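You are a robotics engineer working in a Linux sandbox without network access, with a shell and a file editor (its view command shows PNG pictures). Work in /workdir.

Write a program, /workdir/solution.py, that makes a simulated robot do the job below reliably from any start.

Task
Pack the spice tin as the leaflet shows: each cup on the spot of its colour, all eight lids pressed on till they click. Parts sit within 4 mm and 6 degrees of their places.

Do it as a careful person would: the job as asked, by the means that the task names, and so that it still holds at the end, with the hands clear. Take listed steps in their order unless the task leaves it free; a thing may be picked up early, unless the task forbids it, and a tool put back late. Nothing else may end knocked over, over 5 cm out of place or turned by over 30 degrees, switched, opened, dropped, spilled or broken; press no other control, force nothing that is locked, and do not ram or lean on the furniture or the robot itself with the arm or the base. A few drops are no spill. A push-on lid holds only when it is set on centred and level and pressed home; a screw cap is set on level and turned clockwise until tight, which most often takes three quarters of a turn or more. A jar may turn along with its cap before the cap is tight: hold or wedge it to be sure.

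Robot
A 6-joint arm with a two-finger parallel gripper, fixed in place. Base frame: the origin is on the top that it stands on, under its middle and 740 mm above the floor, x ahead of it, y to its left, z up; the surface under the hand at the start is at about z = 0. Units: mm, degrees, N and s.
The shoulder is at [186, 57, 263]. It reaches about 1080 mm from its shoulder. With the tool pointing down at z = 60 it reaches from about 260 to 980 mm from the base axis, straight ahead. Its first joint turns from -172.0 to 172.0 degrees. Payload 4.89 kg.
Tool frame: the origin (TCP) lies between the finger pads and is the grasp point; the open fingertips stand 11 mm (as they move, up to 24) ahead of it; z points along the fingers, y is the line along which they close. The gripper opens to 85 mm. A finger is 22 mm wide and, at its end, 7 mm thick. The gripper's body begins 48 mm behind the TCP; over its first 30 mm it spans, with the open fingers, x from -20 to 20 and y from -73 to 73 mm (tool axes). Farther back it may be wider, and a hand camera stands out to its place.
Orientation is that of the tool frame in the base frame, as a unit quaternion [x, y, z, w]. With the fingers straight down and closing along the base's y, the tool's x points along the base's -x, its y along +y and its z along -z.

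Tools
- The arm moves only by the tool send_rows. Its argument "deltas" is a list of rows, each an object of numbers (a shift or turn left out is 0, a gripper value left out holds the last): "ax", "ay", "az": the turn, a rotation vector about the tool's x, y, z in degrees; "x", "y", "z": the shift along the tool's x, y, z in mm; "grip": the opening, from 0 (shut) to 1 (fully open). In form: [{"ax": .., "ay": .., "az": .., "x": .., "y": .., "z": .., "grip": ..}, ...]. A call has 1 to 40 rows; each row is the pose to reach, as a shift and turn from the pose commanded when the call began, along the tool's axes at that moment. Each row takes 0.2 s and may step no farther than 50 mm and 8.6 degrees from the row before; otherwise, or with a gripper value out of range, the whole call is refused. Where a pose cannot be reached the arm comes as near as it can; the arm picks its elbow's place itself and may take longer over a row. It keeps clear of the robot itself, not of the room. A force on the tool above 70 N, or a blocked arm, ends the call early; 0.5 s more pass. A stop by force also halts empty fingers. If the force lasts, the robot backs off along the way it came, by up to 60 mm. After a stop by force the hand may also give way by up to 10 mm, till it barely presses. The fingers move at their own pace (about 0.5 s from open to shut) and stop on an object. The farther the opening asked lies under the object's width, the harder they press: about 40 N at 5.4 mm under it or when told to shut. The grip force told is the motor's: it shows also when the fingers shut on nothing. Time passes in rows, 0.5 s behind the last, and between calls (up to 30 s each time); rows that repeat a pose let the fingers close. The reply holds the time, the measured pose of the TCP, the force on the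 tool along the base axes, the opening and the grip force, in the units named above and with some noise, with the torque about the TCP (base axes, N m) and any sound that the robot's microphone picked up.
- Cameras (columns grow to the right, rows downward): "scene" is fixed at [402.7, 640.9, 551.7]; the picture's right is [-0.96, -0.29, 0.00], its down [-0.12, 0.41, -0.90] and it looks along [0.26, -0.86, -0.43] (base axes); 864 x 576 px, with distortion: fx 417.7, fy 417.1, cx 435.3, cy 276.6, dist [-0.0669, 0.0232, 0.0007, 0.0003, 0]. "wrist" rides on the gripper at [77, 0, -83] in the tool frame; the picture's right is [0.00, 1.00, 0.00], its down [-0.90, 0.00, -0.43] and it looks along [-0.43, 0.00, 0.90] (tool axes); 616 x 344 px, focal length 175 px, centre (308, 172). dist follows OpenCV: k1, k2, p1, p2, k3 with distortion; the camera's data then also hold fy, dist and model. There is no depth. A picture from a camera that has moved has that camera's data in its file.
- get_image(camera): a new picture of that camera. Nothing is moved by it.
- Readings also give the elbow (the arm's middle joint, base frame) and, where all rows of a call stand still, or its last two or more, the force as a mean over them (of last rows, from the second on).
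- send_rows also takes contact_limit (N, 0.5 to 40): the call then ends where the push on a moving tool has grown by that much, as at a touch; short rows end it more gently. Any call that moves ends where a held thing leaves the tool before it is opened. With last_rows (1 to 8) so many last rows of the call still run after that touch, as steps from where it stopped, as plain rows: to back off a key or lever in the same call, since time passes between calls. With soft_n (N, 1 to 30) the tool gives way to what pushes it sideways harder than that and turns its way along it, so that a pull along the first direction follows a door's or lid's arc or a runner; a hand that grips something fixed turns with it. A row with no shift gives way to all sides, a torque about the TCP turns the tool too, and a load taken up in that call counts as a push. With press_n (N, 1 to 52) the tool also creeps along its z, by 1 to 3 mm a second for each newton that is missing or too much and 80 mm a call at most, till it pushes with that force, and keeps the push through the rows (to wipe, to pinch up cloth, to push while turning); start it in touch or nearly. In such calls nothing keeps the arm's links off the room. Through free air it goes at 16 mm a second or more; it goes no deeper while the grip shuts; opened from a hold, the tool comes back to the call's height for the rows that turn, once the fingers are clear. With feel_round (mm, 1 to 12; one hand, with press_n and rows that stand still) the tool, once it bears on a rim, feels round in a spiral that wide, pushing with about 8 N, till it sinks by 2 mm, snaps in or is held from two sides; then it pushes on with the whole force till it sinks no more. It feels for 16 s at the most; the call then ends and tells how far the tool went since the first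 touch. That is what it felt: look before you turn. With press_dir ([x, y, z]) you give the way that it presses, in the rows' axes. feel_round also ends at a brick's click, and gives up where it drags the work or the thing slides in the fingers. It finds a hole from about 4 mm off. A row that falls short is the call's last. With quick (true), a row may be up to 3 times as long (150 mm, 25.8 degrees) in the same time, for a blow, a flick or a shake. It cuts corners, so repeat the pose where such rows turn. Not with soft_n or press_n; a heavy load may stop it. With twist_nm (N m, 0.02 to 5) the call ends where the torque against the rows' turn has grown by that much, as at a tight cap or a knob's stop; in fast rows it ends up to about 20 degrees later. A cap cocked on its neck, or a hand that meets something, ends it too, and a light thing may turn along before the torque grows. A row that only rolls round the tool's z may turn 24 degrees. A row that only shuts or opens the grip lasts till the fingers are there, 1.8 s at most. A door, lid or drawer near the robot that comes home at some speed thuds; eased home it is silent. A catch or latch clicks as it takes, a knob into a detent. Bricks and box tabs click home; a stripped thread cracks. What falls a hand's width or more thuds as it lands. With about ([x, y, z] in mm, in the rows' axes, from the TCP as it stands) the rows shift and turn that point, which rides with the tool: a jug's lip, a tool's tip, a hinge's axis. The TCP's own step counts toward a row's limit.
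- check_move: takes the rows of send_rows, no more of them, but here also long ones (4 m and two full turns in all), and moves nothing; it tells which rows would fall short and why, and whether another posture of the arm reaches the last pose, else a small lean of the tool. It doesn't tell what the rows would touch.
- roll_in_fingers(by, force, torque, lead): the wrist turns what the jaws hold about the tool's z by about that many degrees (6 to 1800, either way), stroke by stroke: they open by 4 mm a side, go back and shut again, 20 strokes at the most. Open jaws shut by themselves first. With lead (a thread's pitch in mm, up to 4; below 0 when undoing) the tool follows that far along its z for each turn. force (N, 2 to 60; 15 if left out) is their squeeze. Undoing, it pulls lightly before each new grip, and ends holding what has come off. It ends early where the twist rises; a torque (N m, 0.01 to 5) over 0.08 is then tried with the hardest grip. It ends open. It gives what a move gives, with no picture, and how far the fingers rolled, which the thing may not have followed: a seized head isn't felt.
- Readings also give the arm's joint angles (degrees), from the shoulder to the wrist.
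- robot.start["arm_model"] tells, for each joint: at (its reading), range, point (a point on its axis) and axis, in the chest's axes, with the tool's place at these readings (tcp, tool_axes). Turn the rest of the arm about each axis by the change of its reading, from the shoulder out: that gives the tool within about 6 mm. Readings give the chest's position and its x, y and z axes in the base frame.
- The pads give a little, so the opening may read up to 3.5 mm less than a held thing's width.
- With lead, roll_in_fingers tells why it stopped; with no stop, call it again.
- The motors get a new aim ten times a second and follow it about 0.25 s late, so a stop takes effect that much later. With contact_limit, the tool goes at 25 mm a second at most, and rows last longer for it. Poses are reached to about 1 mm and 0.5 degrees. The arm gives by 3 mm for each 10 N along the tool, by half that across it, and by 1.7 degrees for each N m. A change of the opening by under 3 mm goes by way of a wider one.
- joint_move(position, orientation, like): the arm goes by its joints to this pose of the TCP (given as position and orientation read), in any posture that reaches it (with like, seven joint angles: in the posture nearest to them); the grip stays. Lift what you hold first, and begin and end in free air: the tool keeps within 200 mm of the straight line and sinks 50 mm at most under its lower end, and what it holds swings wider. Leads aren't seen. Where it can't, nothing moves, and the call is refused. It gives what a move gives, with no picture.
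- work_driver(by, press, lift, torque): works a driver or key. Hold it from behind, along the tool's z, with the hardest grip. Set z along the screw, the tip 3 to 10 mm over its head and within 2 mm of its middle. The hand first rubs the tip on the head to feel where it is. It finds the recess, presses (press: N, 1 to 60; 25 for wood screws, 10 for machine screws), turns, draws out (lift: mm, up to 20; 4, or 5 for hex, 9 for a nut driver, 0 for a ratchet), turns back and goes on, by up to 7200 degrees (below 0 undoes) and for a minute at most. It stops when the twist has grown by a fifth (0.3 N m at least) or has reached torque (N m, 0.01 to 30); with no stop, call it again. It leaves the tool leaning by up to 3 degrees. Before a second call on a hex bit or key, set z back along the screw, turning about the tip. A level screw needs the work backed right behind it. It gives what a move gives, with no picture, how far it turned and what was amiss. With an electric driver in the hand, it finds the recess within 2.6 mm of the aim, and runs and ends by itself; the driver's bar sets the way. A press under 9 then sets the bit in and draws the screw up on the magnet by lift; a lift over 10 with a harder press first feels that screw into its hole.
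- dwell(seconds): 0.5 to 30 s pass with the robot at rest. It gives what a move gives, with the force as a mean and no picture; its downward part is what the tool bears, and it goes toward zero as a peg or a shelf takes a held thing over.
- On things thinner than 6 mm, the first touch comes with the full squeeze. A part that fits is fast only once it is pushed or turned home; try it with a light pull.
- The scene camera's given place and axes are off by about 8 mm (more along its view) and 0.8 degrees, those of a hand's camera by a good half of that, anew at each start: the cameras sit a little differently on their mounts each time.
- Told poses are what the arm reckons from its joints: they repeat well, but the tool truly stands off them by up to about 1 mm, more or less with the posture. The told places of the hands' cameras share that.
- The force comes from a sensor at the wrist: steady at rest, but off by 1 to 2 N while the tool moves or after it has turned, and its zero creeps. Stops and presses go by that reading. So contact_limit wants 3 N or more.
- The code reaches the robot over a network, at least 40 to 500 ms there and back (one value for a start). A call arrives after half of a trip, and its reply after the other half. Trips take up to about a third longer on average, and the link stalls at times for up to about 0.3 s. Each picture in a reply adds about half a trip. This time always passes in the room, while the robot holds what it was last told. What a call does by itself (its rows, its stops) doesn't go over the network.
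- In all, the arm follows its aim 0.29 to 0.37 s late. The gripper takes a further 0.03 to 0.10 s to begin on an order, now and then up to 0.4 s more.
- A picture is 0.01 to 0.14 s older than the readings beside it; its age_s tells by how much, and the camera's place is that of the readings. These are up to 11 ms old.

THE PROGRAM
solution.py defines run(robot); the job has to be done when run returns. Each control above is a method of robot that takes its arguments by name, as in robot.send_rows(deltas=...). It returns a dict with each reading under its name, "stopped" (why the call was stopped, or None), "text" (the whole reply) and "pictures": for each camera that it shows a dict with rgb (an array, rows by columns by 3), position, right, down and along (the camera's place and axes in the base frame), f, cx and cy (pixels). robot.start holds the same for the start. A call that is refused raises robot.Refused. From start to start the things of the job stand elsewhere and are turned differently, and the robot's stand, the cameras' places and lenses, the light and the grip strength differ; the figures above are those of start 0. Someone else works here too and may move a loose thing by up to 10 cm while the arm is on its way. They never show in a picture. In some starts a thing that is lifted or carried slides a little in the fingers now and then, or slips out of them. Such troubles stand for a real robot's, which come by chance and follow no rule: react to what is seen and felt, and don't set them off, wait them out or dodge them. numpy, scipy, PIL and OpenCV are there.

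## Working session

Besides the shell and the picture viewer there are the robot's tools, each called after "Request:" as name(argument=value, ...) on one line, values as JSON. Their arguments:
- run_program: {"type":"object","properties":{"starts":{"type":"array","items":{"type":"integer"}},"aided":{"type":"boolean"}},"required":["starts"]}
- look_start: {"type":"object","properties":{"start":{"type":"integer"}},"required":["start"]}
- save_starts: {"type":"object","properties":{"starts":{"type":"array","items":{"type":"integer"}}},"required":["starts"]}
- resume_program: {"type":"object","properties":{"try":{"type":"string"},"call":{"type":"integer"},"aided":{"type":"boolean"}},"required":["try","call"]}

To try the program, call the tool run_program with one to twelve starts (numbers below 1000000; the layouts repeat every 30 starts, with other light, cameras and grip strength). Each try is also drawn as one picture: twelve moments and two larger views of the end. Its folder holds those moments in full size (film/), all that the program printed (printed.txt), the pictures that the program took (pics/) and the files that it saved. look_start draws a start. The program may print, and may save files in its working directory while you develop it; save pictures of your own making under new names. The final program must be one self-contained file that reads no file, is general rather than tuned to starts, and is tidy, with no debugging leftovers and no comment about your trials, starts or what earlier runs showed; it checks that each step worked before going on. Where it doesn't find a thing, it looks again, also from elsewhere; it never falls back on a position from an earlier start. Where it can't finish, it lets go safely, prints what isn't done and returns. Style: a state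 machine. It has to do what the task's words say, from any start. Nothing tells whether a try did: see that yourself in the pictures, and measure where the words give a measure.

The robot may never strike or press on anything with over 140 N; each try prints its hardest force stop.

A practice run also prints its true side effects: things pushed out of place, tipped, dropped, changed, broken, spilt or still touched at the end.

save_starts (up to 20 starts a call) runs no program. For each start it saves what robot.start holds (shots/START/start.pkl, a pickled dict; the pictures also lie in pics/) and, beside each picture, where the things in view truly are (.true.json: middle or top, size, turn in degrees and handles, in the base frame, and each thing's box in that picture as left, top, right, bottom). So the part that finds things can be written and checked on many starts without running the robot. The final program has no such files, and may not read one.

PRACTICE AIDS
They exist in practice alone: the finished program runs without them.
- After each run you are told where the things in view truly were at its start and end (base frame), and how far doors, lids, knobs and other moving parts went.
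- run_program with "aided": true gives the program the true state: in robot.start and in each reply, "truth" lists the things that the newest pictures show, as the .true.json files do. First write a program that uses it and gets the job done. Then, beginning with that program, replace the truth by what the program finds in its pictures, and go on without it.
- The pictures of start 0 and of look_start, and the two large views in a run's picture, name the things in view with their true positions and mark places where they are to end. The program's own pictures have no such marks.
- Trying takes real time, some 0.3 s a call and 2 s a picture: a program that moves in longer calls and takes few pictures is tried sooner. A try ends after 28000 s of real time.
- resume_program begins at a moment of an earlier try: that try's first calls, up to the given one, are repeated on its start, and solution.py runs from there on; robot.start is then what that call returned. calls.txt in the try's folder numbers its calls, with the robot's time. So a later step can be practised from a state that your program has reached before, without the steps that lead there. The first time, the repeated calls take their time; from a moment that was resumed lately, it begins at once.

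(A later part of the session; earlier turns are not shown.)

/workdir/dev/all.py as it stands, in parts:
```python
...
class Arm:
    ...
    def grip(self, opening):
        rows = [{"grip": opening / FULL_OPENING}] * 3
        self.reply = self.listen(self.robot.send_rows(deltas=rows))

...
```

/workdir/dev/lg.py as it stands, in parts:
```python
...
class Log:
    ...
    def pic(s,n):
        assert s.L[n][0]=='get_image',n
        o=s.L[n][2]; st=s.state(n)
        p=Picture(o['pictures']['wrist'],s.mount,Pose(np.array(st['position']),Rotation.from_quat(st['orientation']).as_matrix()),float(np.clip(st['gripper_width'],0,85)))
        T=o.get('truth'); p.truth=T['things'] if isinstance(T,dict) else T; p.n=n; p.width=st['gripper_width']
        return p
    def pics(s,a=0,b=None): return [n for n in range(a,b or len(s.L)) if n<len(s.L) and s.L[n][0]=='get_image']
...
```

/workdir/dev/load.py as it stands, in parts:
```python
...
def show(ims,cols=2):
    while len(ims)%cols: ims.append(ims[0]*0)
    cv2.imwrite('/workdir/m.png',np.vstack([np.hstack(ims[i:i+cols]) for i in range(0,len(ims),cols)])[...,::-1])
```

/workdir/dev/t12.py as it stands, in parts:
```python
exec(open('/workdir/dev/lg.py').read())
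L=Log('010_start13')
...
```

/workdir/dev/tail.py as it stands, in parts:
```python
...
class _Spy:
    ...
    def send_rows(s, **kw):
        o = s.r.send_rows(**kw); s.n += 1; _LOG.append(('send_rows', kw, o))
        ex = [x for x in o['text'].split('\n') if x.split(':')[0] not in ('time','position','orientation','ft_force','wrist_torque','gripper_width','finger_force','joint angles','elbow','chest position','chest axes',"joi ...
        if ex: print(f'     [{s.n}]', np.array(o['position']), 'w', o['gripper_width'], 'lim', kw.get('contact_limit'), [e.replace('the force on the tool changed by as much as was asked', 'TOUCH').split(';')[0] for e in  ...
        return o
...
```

Request:
run_program(starts=[117,112,179,133,157,147,141,118,169,173,113,140], aided=true)

```text
start 117: the program ran to its end; ended at 468 s after 291 calls; force stops 0; side effects: none; picture: runs/019_start117/film.png
truly, at the start (base frame, mm): spice tin middle [700.0, -35.0, 42.0], turned -180.0 degrees; white spice cup middle [1045.0, -100.0, 30.0], turned -180.0 degrees; yellow spice cup middle [865.0, -10.0, 30.0], turned -180.0 degrees; red spice cup middle [1045.0, 80.0, 30.0], turned -180.0 degrees; green spice cup middle [955.0, -100.0, 30.0], turned -180.0 degrees; black spice cup middle [1045.0, -10.0, 30.0], turned -180.0 degrees; blue spice cup middle [955.0, -10.0, 30.0], turned -180.0 degrees; orange spice cup middle [865.0, -100.0, 30.0], turned -180.0 degrees; small clear lid middle [970.0, 133.0, 22.0], turned -180.0 degrees; small clear lid middle [880.0, 133.0, 22.0], turned -180.0 degrees; small clear lid middle [790.0, 133.0, 22.0], turned -180.0 degrees; small clear lid middle [700.0, 133.0, 22.0], turned -180.0 degrees; small clear lid middle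 [610.0, 133.0, 22.0], turned -180.0 degrees; small clear lid middle [520.0, 133.0, 22.0], turned -180.0 degrees; small clear lid middle [430.0, 133.0, 22.0], turned -180.0 degrees; large window lid middle [450.0, -35.0, 31.0], turned 180.0 degrees
truly, at the end (base frame, mm): spice tin middle [700.0, -35.0, 42.0], turned -180.0 degrees; white spice cup middle [701.0, -35.0, 34.0], turned 180.0 degrees; yellow spice cup middle [638.0, -35.0, 34.0], turned -178.0 degrees; red spice cup middle [670.0, -90.0, 34.0], turned 53.0 degrees; green spice cup middle [733.0, -89.0, 34.0], turned 180.0 degrees; black spice cup middle [764.0, -35.0, 34.0], turned 180.0 degrees; blue spice cup middle [732.0, 19.0, 34.0], turned -179.0 degrees; orange spice cup middle [670.0, 19.0, 34.0], turned -178.0 degrees; small clear lid middle [732.0, 19.0, 58.0], turned -180.0 degrees; small clear lid middle [638.0, -35.0, 58.0], turned 180.0 degrees; small clear lid middle [733.0, -89.0, 58.0], turned -180.0 degrees; small clear lid middle [701.0, -35.0, 58.0], turned 180.0 degrees; small clear lid middle [670.0, -90.0, 58.0], turned -179.0 degrees; small clear lid middle [670.0, 19.0, 58.0], turned -180.0 degrees; small clear lid middle [764.0, -35.0, 58.0], turned -180.0 degrees; large window lid middle [700.0, -35.0, 81.0], turned 180.0 degrees
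The tin is packed: seven cups on their spots, and all eight lids clicked. cpu 54

start 112: the program ran to its end; ended at 577 s after 313 calls; force stops 0; side effects: none; picture: runs/019_start112/film.png
truly, at the start (base frame, mm): spice tin middle [701.0, -30.0, 42.0], turned 177.0 degrees; white spice cup middle [1043.0, -111.0, 30.0], turned 177.0 degrees; yellow spice cup middle [867.0, -13.0, 30.0], turned 177.0 degrees; red spice cup middle [1051.0, 69.0, 30.0], turned 177.0 degrees; green spice cup middle [953.0, -107.0, 30.0], turned 177.0 degrees; black spice cup middle [1047.0, -21.0, 30.0], turned 177.0 degrees; blue spice cup middle [957.0, -17.0, 30.0], turned 177.0 degrees; orange spice cup middle [863.0, -103.0, 30.0], turned 177.0 degrees; small clear lid middle [978.0, 125.0, 22.0], turned 177.0 degrees; small clear lid middle [889.0, 129.0, 22.0], turned 177.0 degrees; small clear lid middle [799.0, 133.0, 22.0], turned 177.0 degrees; small clear lid middle [709.0, 137.0, 22.0], turned 177.0 degrees; small clear lid middle [619.0, 141.0, 22.0], turned 177.0 degrees; small clear lid middle [529.0, 145.0, 22.0], turned 177.0 degrees; small clear lid middle [439.0, 149.0, 22.0], turned 177.0 degrees; large window lid middle [452.0, -19.0, 31.0], turned 177.0 degrees
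truly, at the end (base frame, mm): spice tin middle [721.0, -54.0, 42.0], turned 177.0 degrees; white spice cup middle [722.0, -54.0, 34.0], turned 177.0 degrees; yellow spice cup middle [659.0, -51.0, 34.0], turned 177.0 degrees; red spice cup middle [687.0, -106.0, 34.0], turned 56.0 degrees; green spice cup middle [750.0, -110.0, 34.0], turned 177.0 degrees; black spice cup middle [785.0, -57.0, 34.0], turned 177.0 degrees; blue spice cup middle [756.0, 0.0, 34.0], turned 179.0 degrees; orange spice cup middle [693.0, 2.0, 34.0], turned 158.0 degrees; small clear lid middle [756.0, 0.0, 58.0], turned 177.0 degrees; small clear lid middle [659.0, -51.0, 58.0], turned 177.0 degrees; small clear lid middle [750.0, -110.0, 58.0], turned 177.0 degrees; small clear lid middle [722.0, -54.0, 58.0], turned 177.0 degrees; small clear lid middle [687.0, -106.0, 58.0], turned 177.0 degrees; small clear lid middle [693.0, 2.0, 58.0], turned 177.0 degrees; small clear lid middle [785.0, -57.0, 58.0], turned 177.0 degrees; large window lid middle [721.0, -54.0, 81.0], turned 177.0 degrees
The tin is packed: seven cups on their spots, and all eight lids clicked. cpu 59

start 179: the program ran to its end; ended at 508 s after 291 calls; force stops 0; side effects: none; picture: runs/019_start179/film.png
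truly, at the start (base frame, mm): spice tin middle [700.0, -35.0, 42.0], turned -180.0 degrees; white spice cup middle [1045.0, -100.0, 30.0], turned -180.0 degrees; yellow spice cup middle [865.0, -10.0, 30.0], turned -180.0 degrees; red spice cup middle [1045.0, 80.0, 30.0], turned -180.0 degrees; green spice cup middle [955.0, -100.0, 30.0], turned -180.0 degrees; black spice cup middle [1045.0, -10.0, 30.0], turned -180.0 degrees; blue spice cup middle [955.0, -10.0, 30.0], turned -180.0 degrees; orange spice cup middle [865.0, -100.0, 30.0], turned -180.0 degrees; small clear lid middle [970.0, 133.0, 22.0], turned -180.0 degrees; small clear lid middle [880.0, 133.0, 22.0], turned -180.0 degrees; small clear lid middle [790.0, 133.0, 22.0], turned -180.0 degrees; small clear lid middle [700.0, 133.0, 22.0], turned -180.0 degrees; small clear lid middle [610.0, 133.0, 22.0], turned -180.0 degrees; small clear lid middle [520.0, 133.0, 22.0], turned -180.0 degrees; small clear lid middle [430.0, 133.0, 22.0], turned -180.0 degrees; large window lid middle [450.0, -35.0, 31.0], turned 180.0 degrees
truly, at the end (base frame, mm): spice tin middle [700.0, -35.0, 42.0], turned -180.0 degrees; white spice cup middle [702.0, -35.0, 34.0], turned 179.0 degrees; yellow spice cup middle [638.0, -36.0, 34.0], turned -179.0 degrees; red spice cup middle [669.0, -90.0, 34.0], turned 51.0 degrees; green spice cup middle [732.0, -89.0, 34.0], turned 180.0 degrees; black spice cup middle [764.0, -35.0, 34.0], turned -180.0 degrees; blue spice cup middle [732.0, 18.0, 34.0], turned -179.0 degrees; orange spice cup middle [670.0, 18.0, 34.0], turned -175.0 degrees; small clear lid middle [732.0, 18.0, 58.0], turned -180.0 degrees; small clear lid middle [638.0, -36.0, 58.0],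 turned -180.0 degrees; small clear lid middle [732.0, -89.0, 58.0], turned -179.0 degrees; small clear lid middle [702.0, -35.0, 58.0], turned 180.0 degrees; small clear lid middle [669.0, -90.0, 58.0], turned -180.0 degrees; small clear lid middle [670.0, 18.0, 58.0], turned 180.0 degrees; small clear lid middle [764.0, -35.0, 58.0], turned 180.0 degrees; large window lid middle [700.0, -35.0, 81.0], turned -180.0 degrees
The tin is packed: seven cups on their spots, and all eight lids clicked. cpu 51

start 133: the program ran to its end; ended at 555 s after 290 calls; force stops 0; side effects: none; picture: runs/019_start133/film.png
truly, at the start (base frame, mm): spice tin middle [700.0, -35.0, 42.0], turned -180.0 degrees; white spice cup middle [1045.0, -100.0, 30.0], turned -180.0 degrees; yellow spice cup middle [865.0, -10.0, 30.0], turned -180.0 degrees; red spice cup middle [1045.0, 80.0, 30.0], turned -180.0 degrees; green spice cup middle [955.0, -100.0, 30.0], turned -180.0 degrees; black spice cup middle [1045.0, -10.0, 30.0], turned -180.0 degrees; blue spice cup middle [955.0, -10.0, 30.0], turned -180.0 degrees; orange spice cup middle [865.0, -100.0, 30.0], turned -180.0 degrees; small clear lid middle [970.0, 133.0, 22.0], turned -180.0 degrees; small clear lid middle [880.0, 133.0, 22.0], turned -180.0 degrees; small clear lid middle [790.0, 133.0, 22.0], turned -180.0 degrees; small clear lid middle [700.0, 133.0, 22.0], turned -180.0 degrees; small clear lid middle [610.0, 133.0, 22.0], turned -180.0 degrees; small clear lid middle [520.0, 133.0, 22.0], turned -180.0 degrees; small clear lid middle [430.0, 133.0, 22.0], turned -180.0 degrees; large window lid middle [450.0, -35.0, 31.0], turned 180.0 degrees
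truly, at the end (base frame, mm): spice tin middle [700.0, -35.0, 42.0], turned -180.0 degrees; white spice cup middle [702.0, -35.0, 34.0], turned 180.0 degrees; yellow spice cup middle [638.0, -35.0, 34.0], turned -179.0 degrees; red spice cup middle [669.0, -90.0, 34.0], turned 69.0 degrees; green spice cup middle [732.0, -88.0, 34.0], turned 180.0 degrees; black spice cup middle [764.0, -35.0, 34.0], turned -180.0 degrees; blue spice cup middle [732.0, 19.0, 34.0], turned -179.0 degrees; orange spice cup middle [670.0, 20.0, 34.0], turned -180.0 degrees; small clear lid middle [732.0, 19.0, 58.0], turned -180.0 degrees; small clear lid middle [638.0, -35.0, 58.0], turned -180.0 degrees; small clear lid middle [732.0, -88.0, 58.0], turned 180.0 degrees; small clear lid middle [702.0, -35.0, 58.0], turned 180.0 degrees; small clear lid middle [669.0, -90.0, 58.0], turned -179.0 degrees; small clear lid middle [670.0, 20.0, 58.0], turned 179.0 degrees; small clear lid middle [764.0, -35.0, 58.0], turned 180.0 degrees; large window lid middle [700.0, -35.0, 81.0], turned 180.0 degrees
The tin is packed: seven cups on their spots, and all eight lids clicked. cpu 56

start 157: the program ran to its end; ended at 626 s after 290 calls; force stops 0; side effects: none; picture: runs/019_start157/film.png
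truly, at the start (base frame, mm): spice tin middle [699.0, -19.0, 42.0], turned -179.0 degrees; white spice cup middle [1045.0, -80.0, 30.0], turned -179.0 degrees; yellow spice cup middle [863.0, 8.0, 30.0], turned -179.0 degrees; red spice cup middle [1042.0, 100.0, 30.0], turned -179.0 degrees; green spice cup middle [955.0, -81.0, 30.0], turned -179.0 degrees; black spice cup middle [1043.0, 10.0, 30.0], turned -179.0 degrees; blue spice cup middle [953.0, 9.0, 30.0], turned -179.0 degrees; orange spice cup middle [865.0, -82.0, 30.0], turned -179.0 degrees; small clear lid middle [967.0, 152.0, 22.0], turned -179.0 degrees; small clear lid middle [877.0, 151.0, 22.0], turned -179.0 degrees; small clear lid middle [787.0, 150.0, 22.0], turned -179.0 degrees; small clear lid middle [697.0, 149.0, 22.0], turned -179.0 degrees; small clear lid middle [607.0, 147.0, 22.0], turned -179.0 degrees; small clear lid middle [517.0, 146.0, 22.0], turned -179.0 degrees; small clear lid middle [427.0, 145.0, 22.0], turned -179.0 degrees; large window lid middle [449.0, -23.0, 31.0], turned -179.0 degrees
truly, at the end (base frame, mm): spice tin middle [699.0, -19.0, 42.0], turned -179.0 degrees; white spice cup middle [700.0, -20.0, 34.0], turned -180.0 degrees; yellow spice cup middle [637.0, -21.0, 34.0], turned -178.0 degrees; red spice cup middle [669.0, -75.0, 34.0], turned 52.0 degrees; green spice cup middle [731.0, -73.0, 34.0], turned -178.0 degrees; black spice cup middle [763.0, -19.0, 34.0], turned -179.0 degrees; blue spice cup middle [731.0, 35.0, 34.0], turned -179.0 degrees; orange spice cup middle [668.0, 34.0, 34.0], turned -179.0 degrees; small clear lid middle [731.0, 35.0, 58.0], turned -179.0 degrees; small clear lid middle [637.0, -21.0, 58.0], turned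 -179.0 degrees; small clear lid middle [731.0, -73.0, 58.0], turned -179.0 degrees; small clear lid middle [700.0, -20.0, 58.0], turned -179.0 degrees; small clear lid middle [669.0, -75.0, 58.0], turned -179.0 degrees; small clear lid middle [668.0, 34.0, 58.0], turned -179.0 degrees; small clear lid middle [763.0, -19.0, 58.0], turned -179.0 degrees; large window lid middle [699.0, -19.0, 81.0], turned -179.0 degrees
The tin is packed: seven cups on their spots, and all eight lids clicked. cpu 52

start 147: the program ran to its end; ended at 554 s after 315 calls; force stops 0; side effects: none; picture: runs/019_start147/film.png
truly, at the start (base frame, mm): spice tin middle [700.0, -35.0, 42.0], turned -180.0 degrees; white spice cup middle [1045.0, -100.0, 30.0], turned -180.0 degrees; yellow spice cup middle [865.0, -10.0, 30.0], turned -180.0 degrees; red spice cup middle [1045.0, 80.0, 30.0], turned -180.0 degrees; green spice cup middle [955.0, -100.0, 30.0], turned -180.0 degrees; black spice cup middle [1045.0, -10.0, 30.0], turned -180.0 degrees; blue spice cup middle [955.0, -10.0, 30.0], turned -180.0 degrees; orange spice cup middle [865.0, -100.0, 30.0], turned -180.0 degrees; small clear lid middle [970.0, 133.0, 22.0], turned -180.0 degrees; small clear lid middle [880.0, 133.0, 22.0], turned -180.0 degrees; small clear lid middle [790.0, 133.0, 22.0], turned -180.0 degrees; small clear lid middle [700.0, 133.0, 22.0], turned -180.0 degrees; small clear lid middle [610.0, 133.0, 22.0], turned -180.0 degrees; small clear lid middle [520.0, 133.0, 22.0], turned -180.0 degrees; small clear lid middle [430.0, 133.0, 22.0], turned -180.0 degrees; large window lid middle [450.0, -35.0, 31.0], turned 180.0 degrees
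truly, at the end (base frame, mm): spice tin middle [700.0, -35.0, 42.0], turned 180.0 degrees; white spice cup middle [702.0, -35.0, 34.0], turned -152.0 degrees; yellow spice cup middle [639.0, -35.0, 34.0], turned -178.0 degrees; red spice cup middle [670.0, -90.0, 34.0], turned 51.0 degrees; green spice cup middle [733.0, -89.0, 34.0], turned 180.0 degrees; black spice cup middle [763.0, -34.0, 34.0], turned -175.0 degrees; blue spice cup middle [732.0, 20.0, 34.0], turned -179.0 degrees; orange spice cup middle [670.0, 20.0, 34.0], turned 169.0 degrees; small clear lid middle [732.0, 20.0, 58.0], turned 180.0 degrees; small clear lid middle [639.0, -35.0, 58.0], turned 170.0 degrees; small clear lid middle [733.0, -89.0, 58.0], turned 180.0 degrees; small clear lid middle [702.0, -35.0, 58.0], turned -180.0 degrees; small clear lid middle [670.0, -90.0, 58.0], turned 179.0 degrees; small clear lid middle [670.0, 20.0, 58.0], turned -179.0 degrees; small clear lid middle [763.0, -34.0, 58.0], turned -180.0 degrees; large window lid middle [700.0, -35.0, 81.0], turned -179.0 degrees
The tin is packed: seven cups on their spots, and all eight lids clicked. cpu 64

start 141: the program ran to its end; ended at 527 s after 310 calls; force stops 0; side effects: none; picture: runs/019_start141/film.png
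truly, at the start (base frame, mm): spice tin middle [701.0, -31.0, 42.0], turned -178.0 degrees; white spice cup middle [1048.0, -86.0, 30.0], turned -178.0 degrees; yellow spice cup middle [865.0, -1.0, 30.0], turned -178.0 degrees; red spice cup middle [1042.0, 94.0, 30.0], turned -178.0 degrees; green spice cup middle [958.0, -88.0, 30.0], turned -178.0 degrees; black spice cup middle [1045.0, 4.0, 30.0], turned -178.0 degrees; blue spice cup middle [955.0, 2.0, 30.0], turned -178.0 degrees; orange spice cup middle [868.0, -91.0, 30.0], turned -178.0 degrees; small clear lid middle [966.0, 145.0, 22.0], turned -178.0 degrees; small clear lid middle [876.0, 142.0, 22.0], turned -178.0 degrees; small clear lid middle [786.0, 140.0, 22.0], turned -178.0 degrees; small clear lid middle [696.0, 137.0, 22.0], turned -178.0 degrees; small clear lid middle [606.0, 135.0, 22.0], turned -178.0 degrees; small clear lid middle [516.0, 132.0, 22.0], turned -178.0 degrees; small clear lid middle [426.0, 129.0, 22.0], turned -178.0 degrees; large window lid middle [451.0, -38.0, 31.0], turned -178.0 degrees
truly, at the end (base frame, mm): spice tin middle [701.0, -31.0, 42.0], turned -178.0 degrees; white spice cup middle [702.0, -31.0, 34.0], turned -178.0 degrees; yellow spice cup middle [639.0, -33.0, 34.0], turned -178.0 degrees; red spice cup middle [672.0, -85.0, 34.0], turned 53.0 degrees; green spice cup middle [734.0, -85.0, 34.0], turned 180.0 degrees; black spice cup middle [763.0, -29.0, 34.0], turned -178.0 degrees; blue spice cup middle [732.0, 24.0, 34.0], turned -178.0 degrees; orange spice cup middle [669.0, 22.0, 34.0], turned -178.0 degrees; small clear lid middle [732.0, 24.0, 58.0], turned -178.0 degrees; small clear lid middle [639.0, -33.0, 58.0], turned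 -179.0 degrees; small clear lid middle [734.0, -85.0, 58.0], turned -178.0 degrees; small clear lid middle [702.0, -31.0, 58.0], turned -171.0 degrees; small clear lid middle [672.0, -85.0, 58.0], turned -178.0 degrees; small clear lid middle [669.0, 22.0, 58.0], turned -178.0 degrees; small clear lid middle [763.0, -29.0, 58.0], turned -175.0 degrees; large window lid middle [701.0, -31.0, 81.0], turned -178.0 degrees
The tin is packed: seven cups on their spots, and all eight lids clicked. cpu 57

start 118: the program ran to its end; ended at 510 s after 295 calls; force stops 0; side effects: none; picture: runs/019_start118/film.png
truly, at the start (base frame, mm): spice tin middle [704.0, -39.0, 42.0], turned 179.0 degrees; white spice cup middle [1048.0, -110.0, 30.0], turned 179.0 degrees; yellow spice cup middle [870.0, -17.0, 30.0], turned 179.0 degrees; red spice cup middle [1051.0, 70.0, 30.0], turned 179.0 degrees; green spice cup middle [958.0, -109.0, 30.0], turned 179.0 degrees; black spice cup middle [1050.0, -20.0, 30.0], turned 179.0 degrees; blue spice cup middle [960.0, -19.0, 30.0], turned 179.0 degrees; orange spice cup middle [868.0, -107.0, 30.0], turned 179.0 degrees; small clear lid middle [977.0, 124.0, 22.0], turned 179.0 degrees; small clear lid middle [887.0, 126.0, 22.0], turned 179.0 degrees; small clear lid middle [797.0, 127.0, 22.0], turned 179.0 degrees; small clear lid middle [707.0, 129.0, 22.0], turned 179.0 degrees; small clear lid middle [617.0, 130.0, 22.0], turned 179.0 degrees; small clear lid middle [527.0, 132.0, 22.0], turned 179.0 degrees; small clear lid middle [437.0, 133.0, 22.0], turned 179.0 degrees; large window lid middle [454.0, -35.0, 31.0], turned 179.0 degrees
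truly, at the end (base frame, mm): spice tin middle [705.0, -39.0, 42.0], turned 179.0 degrees; white spice cup middle [706.0, -39.0, 34.0], turned -178.0 degrees; yellow spice cup middle [643.0, -38.0, 34.0], turned 180.0 degrees; red spice cup middle [672.0, -94.0, 34.0], turned 59.0 degrees; green spice cup middle [736.0, -94.0, 34.0], turned 179.0 degrees; black spice cup middle [768.0, -40.0, 34.0], turned 179.0 degrees; blue spice cup middle [738.0, 15.0, 34.0], turned 180.0 degrees; orange spice cup middle [675.0, 16.0, 34.0], turned 179.0 degrees; small clear lid middle [738.0, 15.0, 58.0], turned 179.0 degrees; small clear lid middle [643.0, -38.0, 58.0], turned 179.0 degrees; small clear lid middle [736.0, -94.0, 58.0], turned 179.0 degrees; small clear lid middle [706.0, -39.0, 58.0], turned 179.0 degrees; small clear lid middle [672.0, -94.0, 58.0], turned 179.0 degrees; small clear lid middle [675.0, 16.0, 58.0], turned 179.0 degrees; small clear lid middle [768.0, -40.0, 58.0], turned 179.0 degrees; large window lid middle [705.0, -39.0, 81.0], turned 179.0 degrees
The tin is packed: seven cups on their spots, and all eight lids clicked. cpu 55

start 169: the program ran to its end; ended at 486 s after 291 calls; force stops 0; side effects: none; picture: runs/019_start169/film.png
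truly, at the start (base frame, mm): spice tin middle [700.0, -35.0, 42.0], turned -180.0 degrees; white spice cup middle [1045.0, -100.0, 30.0], turned -180.0 degrees; yellow spice cup middle [865.0, -10.0, 30.0], turned -180.0 degrees; red spice cup middle [1045.0, 80.0, 30.0], turned -180.0 degrees; green spice cup middle [955.0, -100.0, 30.0], turned -180.0 degrees; black spice cup middle [1045.0, -10.0, 30.0], turned -180.0 degrees; blue spice cup middle [955.0, -10.0, 30.0], turned -180.0 degrees; orange spice cup middle [865.0, -100.0, 30.0], turned -180.0 degrees; small clear lid middle [970.0, 133.0, 22.0], turned -180.0 degrees; small clear lid middle [880.0, 133.0, 22.0], turned -180.0 degrees; small clear lid middle [790.0, 133.0, 22.0], turned -180.0 degrees; small clear lid middle [700.0, 133.0, 22.0], turned -180.0 degrees; small clear lid middle [610.0, 133.0, 22.0], turned -180.0 degrees; small clear lid middle [520.0, 133.0, 22.0], turned -180.0 degrees; small clear lid middle [430.0, 133.0, 22.0], turned -180.0 degrees; large window lid middle [450.0, -35.0, 31.0], turned 180.0 degrees
truly, at the end (base frame, mm): spice tin middle [700.0, -35.0, 42.0], turned 180.0 degrees; white spice cup middle [701.0, -36.0, 34.0], turned 175.0 degrees; yellow spice cup middle [638.0, -35.0, 34.0], turned -178.0 degrees; red spice cup middle [670.0, -89.0, 34.0], turned 40.0 degrees; green spice cup middle [732.0, -90.0, 34.0], turned -173.0 degrees; black spice cup middle [764.0, -35.0, 34.0], turned -180.0 degrees; blue spice cup middle [732.0, 19.0, 34.0], turned -178.0 degrees; orange spice cup middle [669.0, 20.0, 34.0], turned -180.0 degrees; small clear lid middle [732.0, 19.0, 58.0], turned -180.0 degrees; small clear lid middle [638.0, -35.0, 58.0],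 turned 180.0 degrees; small clear lid middle [732.0, -90.0, 58.0], turned -179.0 degrees; small clear lid middle [701.0, -36.0, 58.0], turned 179.0 degrees; small clear lid middle [670.0, -89.0, 58.0], turned 180.0 degrees; small clear lid middle [669.0, 20.0, 58.0], turned -180.0 degrees; small clear lid middle [764.0, -35.0, 58.0], turned -180.0 degrees; large window lid middle [700.0, -35.0, 81.0], turned -180.0 degrees
The tin is packed: seven cups on their spots, and all eight lids clicked. cpu 54

start 173: the program ran to its end; ended at 487 s after 296 calls; force stops 0; side effects: none; picture: runs/019_start173/film.png
truly, at the start (base frame, mm): spice tin middle [702.0, -31.0, 42.0], turned -179.0 degrees; white spice cup middle [1048.0, -90.0, 30.0], turned -179.0 degrees; yellow spice cup middle [867.0, -3.0, 30.0], turned -179.0 degrees; red spice cup middle [1045.0, 90.0, 30.0], turned -179.0 degrees; green spice cup middle [958.0, -91.0, 30.0], turned -179.0 degrees; black spice cup middle [1047.0, 0.0, 30.0], turned -179.0 degrees; blue spice cup middle [957.0, -1.0, 30.0], turned -179.0 degrees; orange spice cup middle [868.0, -93.0, 30.0], turned -179.0 degrees; small clear lid middle [969.0, 142.0, 22.0], turned -179.0 degrees; small clear lid middle [879.0, 141.0, 22.0], turned -179.0 degrees; small clear lid middle [789.0, 139.0, 22.0], turned -179.0 degrees; small clear lid middle [699.0, 137.0, 22.0], turned -179.0 degrees; small clear lid middle [609.0, 136.0, 22.0], turned -179.0 degrees; small clear lid middle [519.0, 134.0, 22.0], turned -179.0 degrees; small clear lid middle [429.0, 133.0, 22.0], turned -179.0 degrees; large window lid middle [452.0, -35.0, 31.0], turned -179.0 degrees
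truly, at the end (base frame, mm): spice tin middle [702.0, -31.0, 42.0], turned -179.0 degrees; white spice cup middle [704.0, -30.0, 34.0], turned -179.0 degrees; yellow spice cup middle [641.0, -31.0, 34.0], turned -178.0 degrees; red spice cup middle [672.0, -85.0, 34.0], turned 41.0 degrees; green spice cup middle [735.0, -85.0, 34.0], turned -179.0 degrees; black spice cup middle [766.0, -29.0, 34.0], turned -179.0 degrees; blue spice cup middle [733.0, 25.0, 34.0], turned -178.0 degrees; orange spice cup middle [670.0, 23.0, 34.0], turned -178.0 degrees; small clear lid middle [733.0, 25.0, 58.0], turned -178.0 degrees; small clear lid middle [641.0, -31.0, 58.0], turned -179.0 degrees; small clear lid middle [735.0, -85.0, 58.0], turned -179.0 degrees; small clear lid middle [704.0, -30.0, 58.0], turned -179.0 degrees; small clear lid middle [672.0, -85.0, 58.0], turned -179.0 degrees; small clear lid middle [670.0, 23.0, 58.0], turned -179.0 degrees; small clear lid middle [766.0, -29.0, 58.0], turned -179.0 degrees; large window lid middle [702.0, -31.0, 81.0], turned -179.0 degrees
The tin is packed: seven cups on their spots, and all eight lids clicked. cpu 54

start 113: the program ran to its end; ended at 569 s after 291 calls; force stops 0; side effects: none; picture: runs/019_start113/film.png
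truly, at the start (base frame, mm): spice tin middle [702.0, -31.0, 42.0], turned -179.0 degrees; white spice cup middle [1048.0, -90.0, 30.0], turned -179.0 degrees; yellow spice cup middle [867.0, -3.0, 30.0], turned -179.0 degrees; red spice cup middle [1045.0, 90.0, 30.0], turned -179.0 degrees; green spice cup middle [958.0, -91.0, 30.0], turned -179.0 degrees; black spice cup middle [1047.0, 0.0, 30.0], turned -179.0 degrees; blue spice cup middle [957.0, -1.0, 30.0], turned -179.0 degrees; orange spice cup middle [868.0, -93.0, 30.0], turned -179.0 degrees; small clear lid middle [969.0, 142.0, 22.0], turned -179.0 degrees; small clear lid middle [879.0, 141.0, 22.0], turned -179.0 degrees; small clear lid middle [789.0, 139.0, 22.0], turned -179.0 degrees; small clear lid middle [699.0, 137.0, 22.0], turned -179.0 degrees; small clear lid middle [609.0, 136.0, 22.0], turned -179.0 degrees; small clear lid middle [519.0, 134.0, 22.0], turned -179.0 degrees; small clear lid middle [429.0, 133.0, 22.0], turned -179.0 degrees; large window lid middle [452.0, -35.0, 31.0], turned -179.0 degrees
truly, at the end (base frame, mm): spice tin middle [702.0, -31.0, 42.0], turned -179.0 degrees; white spice cup middle [703.0, -31.0, 34.0], turned -179.0 degrees; yellow spice cup middle [640.0, -32.0, 34.0], turned -178.0 degrees; red spice cup middle [672.0, -86.0, 34.0], turned 41.0 degrees; green spice cup middle [735.0, -85.0, 34.0], turned -179.0 degrees; black spice cup middle [765.0, -29.0, 34.0], turned -179.0 degrees; blue spice cup middle [733.0, 24.0, 34.0], turned -178.0 degrees; orange spice cup middle [670.0, 23.0, 34.0], turned -178.0 degrees; small clear lid middle [733.0, 24.0, 58.0], turned -179.0 degrees; small clear lid middle [640.0, -32.0, 58.0], turned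 -178.0 degrees; small clear lid middle [735.0, -85.0, 58.0], turned -179.0 degrees; small clear lid middle [703.0, -31.0, 58.0], turned -179.0 degrees; small clear lid middle [672.0, -86.0, 58.0], turned -179.0 degrees; small clear lid middle [670.0, 23.0, 58.0], turned -179.0 degrees; small clear lid middle [765.0, -29.0, 58.0], turned -174.0 degrees; large window lid middle [702.0, -31.0, 81.0], turned -178.0 degrees
The tin is packed: seven cups on their spots, and all eight lids clicked. cpu 51

start 140: the program ran to its end; ended at 567 s after 300 calls; force stops 0; side effects: none; picture: runs/019_start140/film.png
truly, at the start (base frame, mm): spice tin middle [699.0, -32.0, 42.0], turned -179.0 degrees; white spice cup middle [1045.0, -89.0, 30.0], turned -179.0 degrees; yellow spice cup middle [863.0, -3.0, 30.0], turned -179.0 degrees; red spice cup middle [1041.0, 91.0, 30.0], turned -179.0 degrees; green spice cup middle [955.0, -91.0, 30.0], turned -179.0 degrees; black spice cup middle [1043.0, 1.0, 30.0], turned -179.0 degrees; blue spice cup middle [953.0, -1.0, 30.0], turned -179.0 degrees; orange spice cup middle [865.0, -93.0, 30.0], turned -179.0 degrees; small clear lid middle [965.0, 143.0, 22.0], turned -179.0 degrees; small clear lid middle [875.0, 140.0, 22.0], turned -179.0 degrees; small clear lid middle [785.0, 138.0, 22.0], turned -179.0 degrees; small clear lid middle [695.0, 136.0, 22.0], turned -179.0 degrees; small clear lid middle [605.0, 134.0, 22.0], turned -179.0 degrees; small clear lid middle [515.0, 132.0, 22.0], turned -179.0 degrees; small clear lid middle [425.0, 130.0, 22.0], turned -179.0 degrees; large window lid middle [449.0, -38.0, 31.0], turned -179.0 degrees
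truly, at the end (base frame, mm): spice tin middle [699.0, -32.0, 42.0], turned -179.0 degrees; white spice cup middle [700.0, -32.0, 34.0], turned -178.0 degrees; yellow spice cup middle [638.0, -33.0, 34.0], turned -178.0 degrees; red spice cup middle [670.0, -86.0, 34.0], turned 51.0 degrees; green spice cup middle [732.0, -86.0, 34.0], turned -160.0 degrees; black spice cup middle [763.0, -30.0, 34.0], turned -178.0 degrees; blue spice cup middle [729.0, 23.0, 34.0], turned -179.0 degrees; orange spice cup middle [668.0, 22.0, 34.0], turned -176.0 degrees; small clear lid middle [729.0, 23.0, 58.0], turned -179.0 degrees; small clear lid middle [638.0, -33.0, 58.0], turned -178.0 degrees; small clear lid middle [732.0, -86.0, 58.0], turned -179.0 degrees; small clear lid middle [700.0, -32.0, 58.0], turned -179.0 degrees; small clear lid middle [670.0, -86.0, 58.0], turned -174.0 degrees; small clear lid middle [668.0, 22.0, 58.0], turned -179.0 degrees; small clear lid middle [763.0, -30.0, 58.0], turned -179.0 degrees; large window lid middle [699.0, -32.0, 81.0], turned -179.0 degrees
The tin is packed: seven cups on their spots, and all eight lids clicked. cpu 57
```

```bash
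cd /workdir; python3 dev/odd.py runs/019_* | grep -v "TOUCH'\]$" | cut -c1-175; grep -c DOUBT runs/019_*/trace.txt | tr '\n' ' '
```

```text
##### runs/019_start112
  0 find_tin>calibrate_camera 
  3 calibrate_camera>find_tin 
 16 find_tin>calibrate_camera 
 19 calibrate_camera>survey mount [4.05, -2.03, -9.99, 0.01, 0.28, -0.0] tin [720.4 -53.8  17.2] {'white': 0, 'black': 1, 'blue': 2, 'orange': 3, 'yellow': 4, 'red': 5, 'green
 32 survey>choose_step orange(863,-103) green(953,-107) black(1046,-21) blue(956,-18) white(1042,-111) yellow(867,-14) s(617,141) s(797,133) s(708,136) s(888,128) red(1050,68)
 72 choose_step>locate ======== red cup t=135.2
 72 locate>take at [1050.1   68.8   48.8] tilt 0 true [1051.   69.   30.] head -20->-140 lean 22 hold [-2.8  0.   2.3] depth 17 open 73.0
 81 line_up>set_down slid [ 0.8  0.8 -1.6] tilt 0.0 w 56.8 est-true [2.3 0.9 2.5] tt 0 tin-true [-1.2 -0.5] gap 0.5
 82 set_down>carry over seat 7.3
 87 line_up>set_down slid [ 0.5  1.  -0.5] tilt 0.3 w 56.4 est-true [1.2 0.6 2.1] tt 0 tin-true [-1.1 -0.6] gap 1.2
 88 set_down>release over seat 1.4
 93 check>choose_step tin [720.1 -53.8] -2.7 cup off [-0.7  0.4]
150 choose_step>locate ======== black cup t=290.7
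150 locate>take at [1045.9  -20.9   48.8] tilt 0 true [1047.  -21.   30.] head 0->0 lean 22 hold [ 5.6  0.  -1.1] depth 17 open 73.0
159 line_up>set_down slid [ 0.3  0.  -0.1] tilt 0.0 w 58.0 est-true [-2.6  0.1  1.9] tt 0 tin-true [-0.1 -1.1] gap -0.8
160 set_down>release over seat 0.3
165 check>choose_step tin [720.5 -53.8] -2.6 cup off [ 0.6 -0.4]
222 choose_step>locate ======== lid of the yellow cup t=419.6
222 locate>take at [887.6 128.9  32.5] tilt 0 true [889. 129.  22.] head 0->0 lean 0 hold [ 0.   0.  12.5] depth 12 open 30.5
230 line_up>set_down slid [ 0.6 -0.4  1.8] tilt 1.5 w 15.6 est-true [-0.9 -0.7 -0.1] tt 1 tin-true [-0.7  0.4] gap 5.1
231 set_down>press over seat 1.1
234 press>release over seat 0.0
237 check>choose_step tin [720.7 -54. ] -2.4 cup off [0.3 0. ]
##### runs/019_start113
##### runs/019_start117
##### runs/019_start118
 20 choose_step>locate ======== white cup t=33.2
 20 locate>locate at [1048.4 -108.4   48.4] tilt 0 true [1026.  -89.   30.] head 0->0 lean 22 hold [0.  0.  1.1] depth 17 open 73.0
 22 locate>survey 
 22 survey>choose_step orange(869,-106) green(958,-107) blue(960,-18) yellow(870,-16) s(707,129) s(796,128) s(617,131) red(1050,69) black(1049,-20) s(887,126) s(976,125) l(455
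##### runs/019_start133
##### runs/019_start140
 37 choose_step>locate ======== green cup t=75.3
 37 locate>take at [955.7 -90.7  48.7] tilt 0 true [955. -91.  30.] head -60->-60 lean 0 hold [-3.   0.  -4.5] depth 24 open 73.0
     [45] [954.  -87.3 132.9] w 0.0 lim None ['stopped in row 5: the held thing left the tool']
 44 carry>recover 
 45 recover>search 
 45 search>locate 
 47 locate>take at [ 954.9 -100.4   48.7] tilt 0 true [ 954. -101.   30.] head -60->-60 lean 0 hold [-3.   0.  -4.5] depth 24 open 73.0
 56 line_up>set_down slid [ 0.3 -0.4 -0.2] tilt 0.0 w 57.6 est-true [-1.   0.2  1.4] tt 0 tin-true [0.2 0.2] gap 3.0
 57 set_down>release over seat 1.0
 62 check>choose_step tin [699.4 -32. ] 1.3 cup off [0.9 0.3]
101 choose_step>locate ======== orange cup t=203.7
101 locate>take at [865.8 -92.8  48.7] tilt 0 true [865. -93.  30.] head -70->-70 lean 0 hold [0.  0.  2.5] depth 17 open 73.0
110 line_up>set_down slid [0.3 0.1 2.2] tilt 0.9 w 56.4 est-true [-0.3  0.4  1.7] tt 0 tin-true [0.1 0.4] gap 1.0
111 set_down>release over seat 1.0
116 check>choose_step tin [699.4 -31.7] 1.4 cup off [ 0.2 -0.2]
##### runs/019_start141
146 choose_step>locate ======== lid of the white cup t=267.6
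146 locate>take at [695.2 136.7  32.9] tilt 0 true [696. 137.  22.] head 0->0 lean 0 hold [ 0.   0.  12.5] depth 12 open 30.5
     [154] [700.  -10.9 122.8] w 0.0 lim None ['stopped in row 7: the held thing left the tool']
152 carry>recover 
154 recover>search 
154 search>locate 
156 locate>take at [700.8  96.6  32.9] tilt 0 true [702.  97.  22.] head -80->-80 lean 0 hold [ 0.   0.  12.5] depth 12 open 30.5
164 line_up>set_down slid [ 0.  -0.1  0.4] tilt 1.9 w 15.6 est-true [-0.6  0.2  0.9] tt 0 tin-true [-0.8  0.1] gap 3.8
165 set_down>press over seat 2.4
168 press>release over seat 0.7
171 check>choose_step tin [700.5 -31. ] 1.4 cup off [0. 0.]
282 choose_step>locate ======== large lid t=484.5
282 locate>take at [450.1 -39.1  47.4] tilt 0 true [451. -38.  31.] head 0->0 lean 0 hold [0.  0.  5.7] depth 18 open 45.0
     [289] [450.2 -38.9 137.3] w 0.0 lim None ['stopped in row 5: the held thing left the tool']
288 carry>recover 
289 recover>search 
289 search>locate 
291 locate>take at [449.9 -39.9  47.3] tilt 0 true [451. -40.  31.] head 0->0 lean 0 hold [0.  0.  5.7] depth 18 open 45.0
299 line_up>set_down slid [-0.4 -0.3  0. ] tilt 0.2 w 29.6 est-true [-0.8 -0.2 -0.9] tt 0 tin-true [-0.7 -0.7] gap 13.6
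300 set_down>press over seat 0.5
303 press>release over seat -0.7
306 check>choose_step tin [700.3 -31.7] 1.4 cup off [0. 0.]
##### runs/019_start147
 19 choose_step>locate ======== white cup t=33.2
 19 locate>take at [1045.3  -99.    49.1] tilt 0 true [1045. -100.   30.] head 0->0 lean 22 hold [0.  0.  1.1] depth 17 open 73.0
 28 line_up>set_down slid [ 2.2  0.1 -2.1] tilt 3.4 w 58.0 est-true [-1.7 -0.1  1.6] tt 2 tin-true [-0.1  0.8] gap 9.4
     [31] [702.4 -35.2  86.4] w 0.0 lim 6.0 ['stopped in row 12: the held thing left the tool']
 29 set_down>recover over seat 33.4
 31 recover>search 
 31 search>locate cup [703.6 -33.6  49.4] tilt 12 true [703. -37.  38.]
 34 locate>take at [699.  -35.   56.1] tilt 13 true [703. -37.  38.] head 0->0 lean 0 hold [ 0.   0.  -4.5] depth 24 open 73.0
 43 line_up>set_down slid [ 0.3 -0.1  0.4] tilt 0.0 w 58.0 est-true [ 0.  -0.1  1.2] tt 5 tin-true [0.3 0.8] gap 26.8
 44 set_down>release over seat 2.2
 49 check>choose_step tin [700.3 -34.4] 0.4 cup off [0. 0.]
196 choose_step>locate ======== lid of the red cup t=358.7
196 locate>take at [609.7 133.8  32.7] tilt 0 true [610. 133.  22.] head 10->10 lean 0 hold [ 0.   0.  12.5] depth 12 open 30.5
204 line_up>set_down slid [ 0.1  0.8 -2.3] tilt 0.4 w 15.6 est-true [0.1 1.1 1. ] tt 0 tin-true [-0.1  0.8] gap 1.3
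205 set_down>press over seat 1.4
208 press>release over seat 0.3
211 check>choose_step tin [700.8 -34.2] 0.9 cup off [-0.3 -0.2]
214 choose_step>locate ======== lid of the yellow cup t=387.9
214 locate>take at [879.9 133.9  32.7] tilt 0 true [880. 133.  22.] head 0->0 lean 0 hold [ 0.   0.  12.5] depth 12 open 30.5
     [222] [878.7 134.1 121.6] w 0.0 lim None ['stopped in row 1: the held thing left the tool']
220 carry>recover 
222 recover>search 
222 search>locate 
224 locate>take at [880.6 142.9  32.7] tilt 0 true [881. 142.  22.] head 0->0 lean 0 hold [ 0.   0.  12.5] depth 12 open 30.5
232 line_up>set_down slid [0.4 0.6 0.2] tilt 0.2 w 15.6 est-true [-0.1  1.1  0.4] tt 0 tin-true [0.2 1.2] gap 3.9
233 set_down>press over seat 1.5
236 press>release over seat 0.3
239 check>choose_step tin [700.9 -34.2] 1.0 cup off [0.9 1.2]
296 choose_step>locate ======== large lid t=521.7
296 locate>take at [450.3 -34.3  47.7] tilt 0 true [450. -35.  31.] head 0->0 lean 0 hold [0.  0.  5.7] depth 18 open 45.0
304 line_up>set_down slid [-0.3  0.7  3.2] tilt 0.3 w 30.0 est-true [ 0.2  1.1 -0.3] tt 0 tin-true [0.9 0.9] gap 16.7
305 set_down>press over seat 0.6
308 press>release over seat -0.8
311 check>choose_step tin [700.9 -34.1] 1.4 cup off [0.6 0.1]
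##### runs/019_start157
##### runs/019_start169
 20 choose_step>locate ======== white cup t=32.2
 20 locate>take at [1044.6 -100.    48.7] tilt 0 true [1045. -100.   30.] head 0->0 lean 18 hold [-5.7  0.  -3.9] depth 24 open 73.0
 29 line_up>set_down slid [ 2.2  0.3 -1.2] tilt 3.9 w 58.0 est-true [-1.4  0.6  1.6] tt 2 tin-true [-0.3 -0. ] gap 12.5
 30 set_down>release over seat 1.7
 35 check>choose_step tin [700.4 -35.2] -0.2 cup off [0. 0.]
##### runs/019_start173
127 choose_step>locate ======== black cup t=224.4
127 locate>take at [1045.8    1.    49.1] tilt 0 true [1047.    0.   30.] head 0->0 lean 22 hold [5.6 0.  1.1] depth 15 open 73.0
136 line_up>set_down slid [ 0.8  0.  -1.6] tilt 0.3 w 58.0 est-true [-3.6  0.3  3.1] tt 0 tin-true [-0.1  0.8] gap -0.5
137 set_down>carry over seat 6.7
142 line_up>set_down slid [ 0.3  0.  -0.2] tilt 0.3 w 58.0 est-true [-1.6  0.6  2.5] tt 1 tin-true [-0.   0.9] gap 0.4
143 set_down>release over seat 1.0
148 check>choose_step tin [701.9 -30.2] 1.4 cup off [ 0.3 -0.1]
##### runs/019_start179
 92 choose_step>locate ======== orange cup t=172.5
 92 locate>take at [ 865.  -100.1   48.9] tilt 0 true [ 865. -100.   30.] head -70->-70 lean 0 hold [-3.   0.   2.5] depth 17 open 73.0
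101 line_up>set_down slid [ 0.3 -0.1  3.6] tilt 1.5 w 56.4 est-true [-0.6  0.8  2.3] tt 0 tin-true [-0.3 -0. ] gap 2.6
102 set_down>release over seat 2.2
107 check>choose_step tin [700.1 -35.3] 0.1 cup off [ 0.6 -0.6]
runs/019_start112/trace.txt:0 runs/019_start113/trace.txt:0 runs/019_start117/trace.txt:0 runs/019_start118/trace.txt:0 runs/019_start133/trace.txt:0 runs/019_start140/trace.txt:0 runs/019_start141/trace.txt:0 runs/019_start147/trace.txt:0 runs/019_start157/trace.txt:0 runs/019_start169/trace.txt:0 runs/019_start173/trace.txt:0 runs/019_start179/trace.txt:0 
```

```bash
cd /workdir; python3 - <<'EOF'
exec(open('/workdir/dev/lg.py').read())
L=Log('019_start147')
for n in range(24,48):
    k,kw,o=L.L[n]
    if k=='send_rows': print(n,o['time'],o['position'],o['ft_force'],o['gripper_width'],o['finger_force'],len(kw['deltas']),o['stopped'])
ims=[]
for n in L.pics(26,46):
    p=L.pic(n); t=[t for t in p.truth if 'white' in t['name']][0]
    print(n,t['centre'],t['tilt'],t['yaw'])
    im=p.rgb.astype(np.uint8).copy(); cv2.putText(im,str(n),(5,20),0,0.6,(255,0,0),2); ims.append(im)
show(ims,3)
EOF
```

```text
24 44.7 [1044.3, -99.7, 50.5] [0.3, -0.3, 0.1] 73.2 0.1 9 None
25 46.3 [1044.4, -99.7, 50.8] [-0.1, 0.1, 1.8] 58.0 43.0 3 None
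27 48.4 [1044.5, -99.4, 133.3] [0.4, -0.1, -1.3] 58.0 42.4 5 None
28 51.8 [698.6, -32.0, 134.7] [0.6, -0.2, -0.7] 58.0 42.2 13 None
30 55.5 [702.0, -34.4, 134.6] [0.3, -0.1, -0.5] 58.0 42.4 2 None
31 58.6 [702.4, -35.2, 86.4] [-0.2, 0.2, -0.1] 0.0 33.2 16 stopped in row 12: the held thing left the tool; the commanded pose is now the measured one
32 60.0 [702.7, -34.9, 113.0] [0.1, 0.8, -0.2] 0.0 32.8 3 None
33 61.6 [702.2, -35.3, 153.5] [0.0, -0.1, -0.7] 85.2 0.1 4 None
35 66.1 [704.6, -34.0, 113.6] [-0.1, 0.3, 0.0] 85.2 0.0 3 None
37 68.6 [692.8, -32.6, 87.0] [0.5, -0.3, 0.1] 73.2 0.0 3 None
39 71.6 [699.8, -35.1, 51.6] [-0.2, 0.6, 0.2] 73.2 0.0 10 None
40 73.3 [699.7, -35.1, 51.9] [-0.6, 0.7, 2.6] 58.0 42.3 3 None
42 75.3 [699.5, -35.5, 133.7] [-0.4, -0.1, -1.1] 58.0 43.0 5 None
43 76.7 [700.4, -33.9, 133.3] [-0.3, 0.7, -0.7] 58.0 42.8 3 None
45 80.1 [700.4, -33.9, 133.3] [-0.2, 0.4, -1.0] 58.0 42.5 2 None
46 84.1 [700.9, -34.1, 59.2] [-0.4, -0.5, -0.4] 58.0 42.4 16 None
47 86.8 [701.1, -34.1, 51.3] [0.2, 0.4, 0.7] 58.0 42.7 14 stopped in row 10: the force on the tool changed by as much as was asked; the commanded pose now lies on the row's line, as far along as the tool got
26 [1045.0, -100.0, 30.0] 0 -180.0
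29 [699.0, -32.0, 115.0] 2 -176.0
34 [703.0, -37.0, 38.0] 9 -152.0
36 [703.0, -37.0, 38.0] 9 -152.0
38 [703.0, -37.0, 38.0] 9 -152.0
41 [702.0, -36.0, 37.0] 8 -152.0
44 [700.0, -34.0, 118.0] 5 -151.0
```

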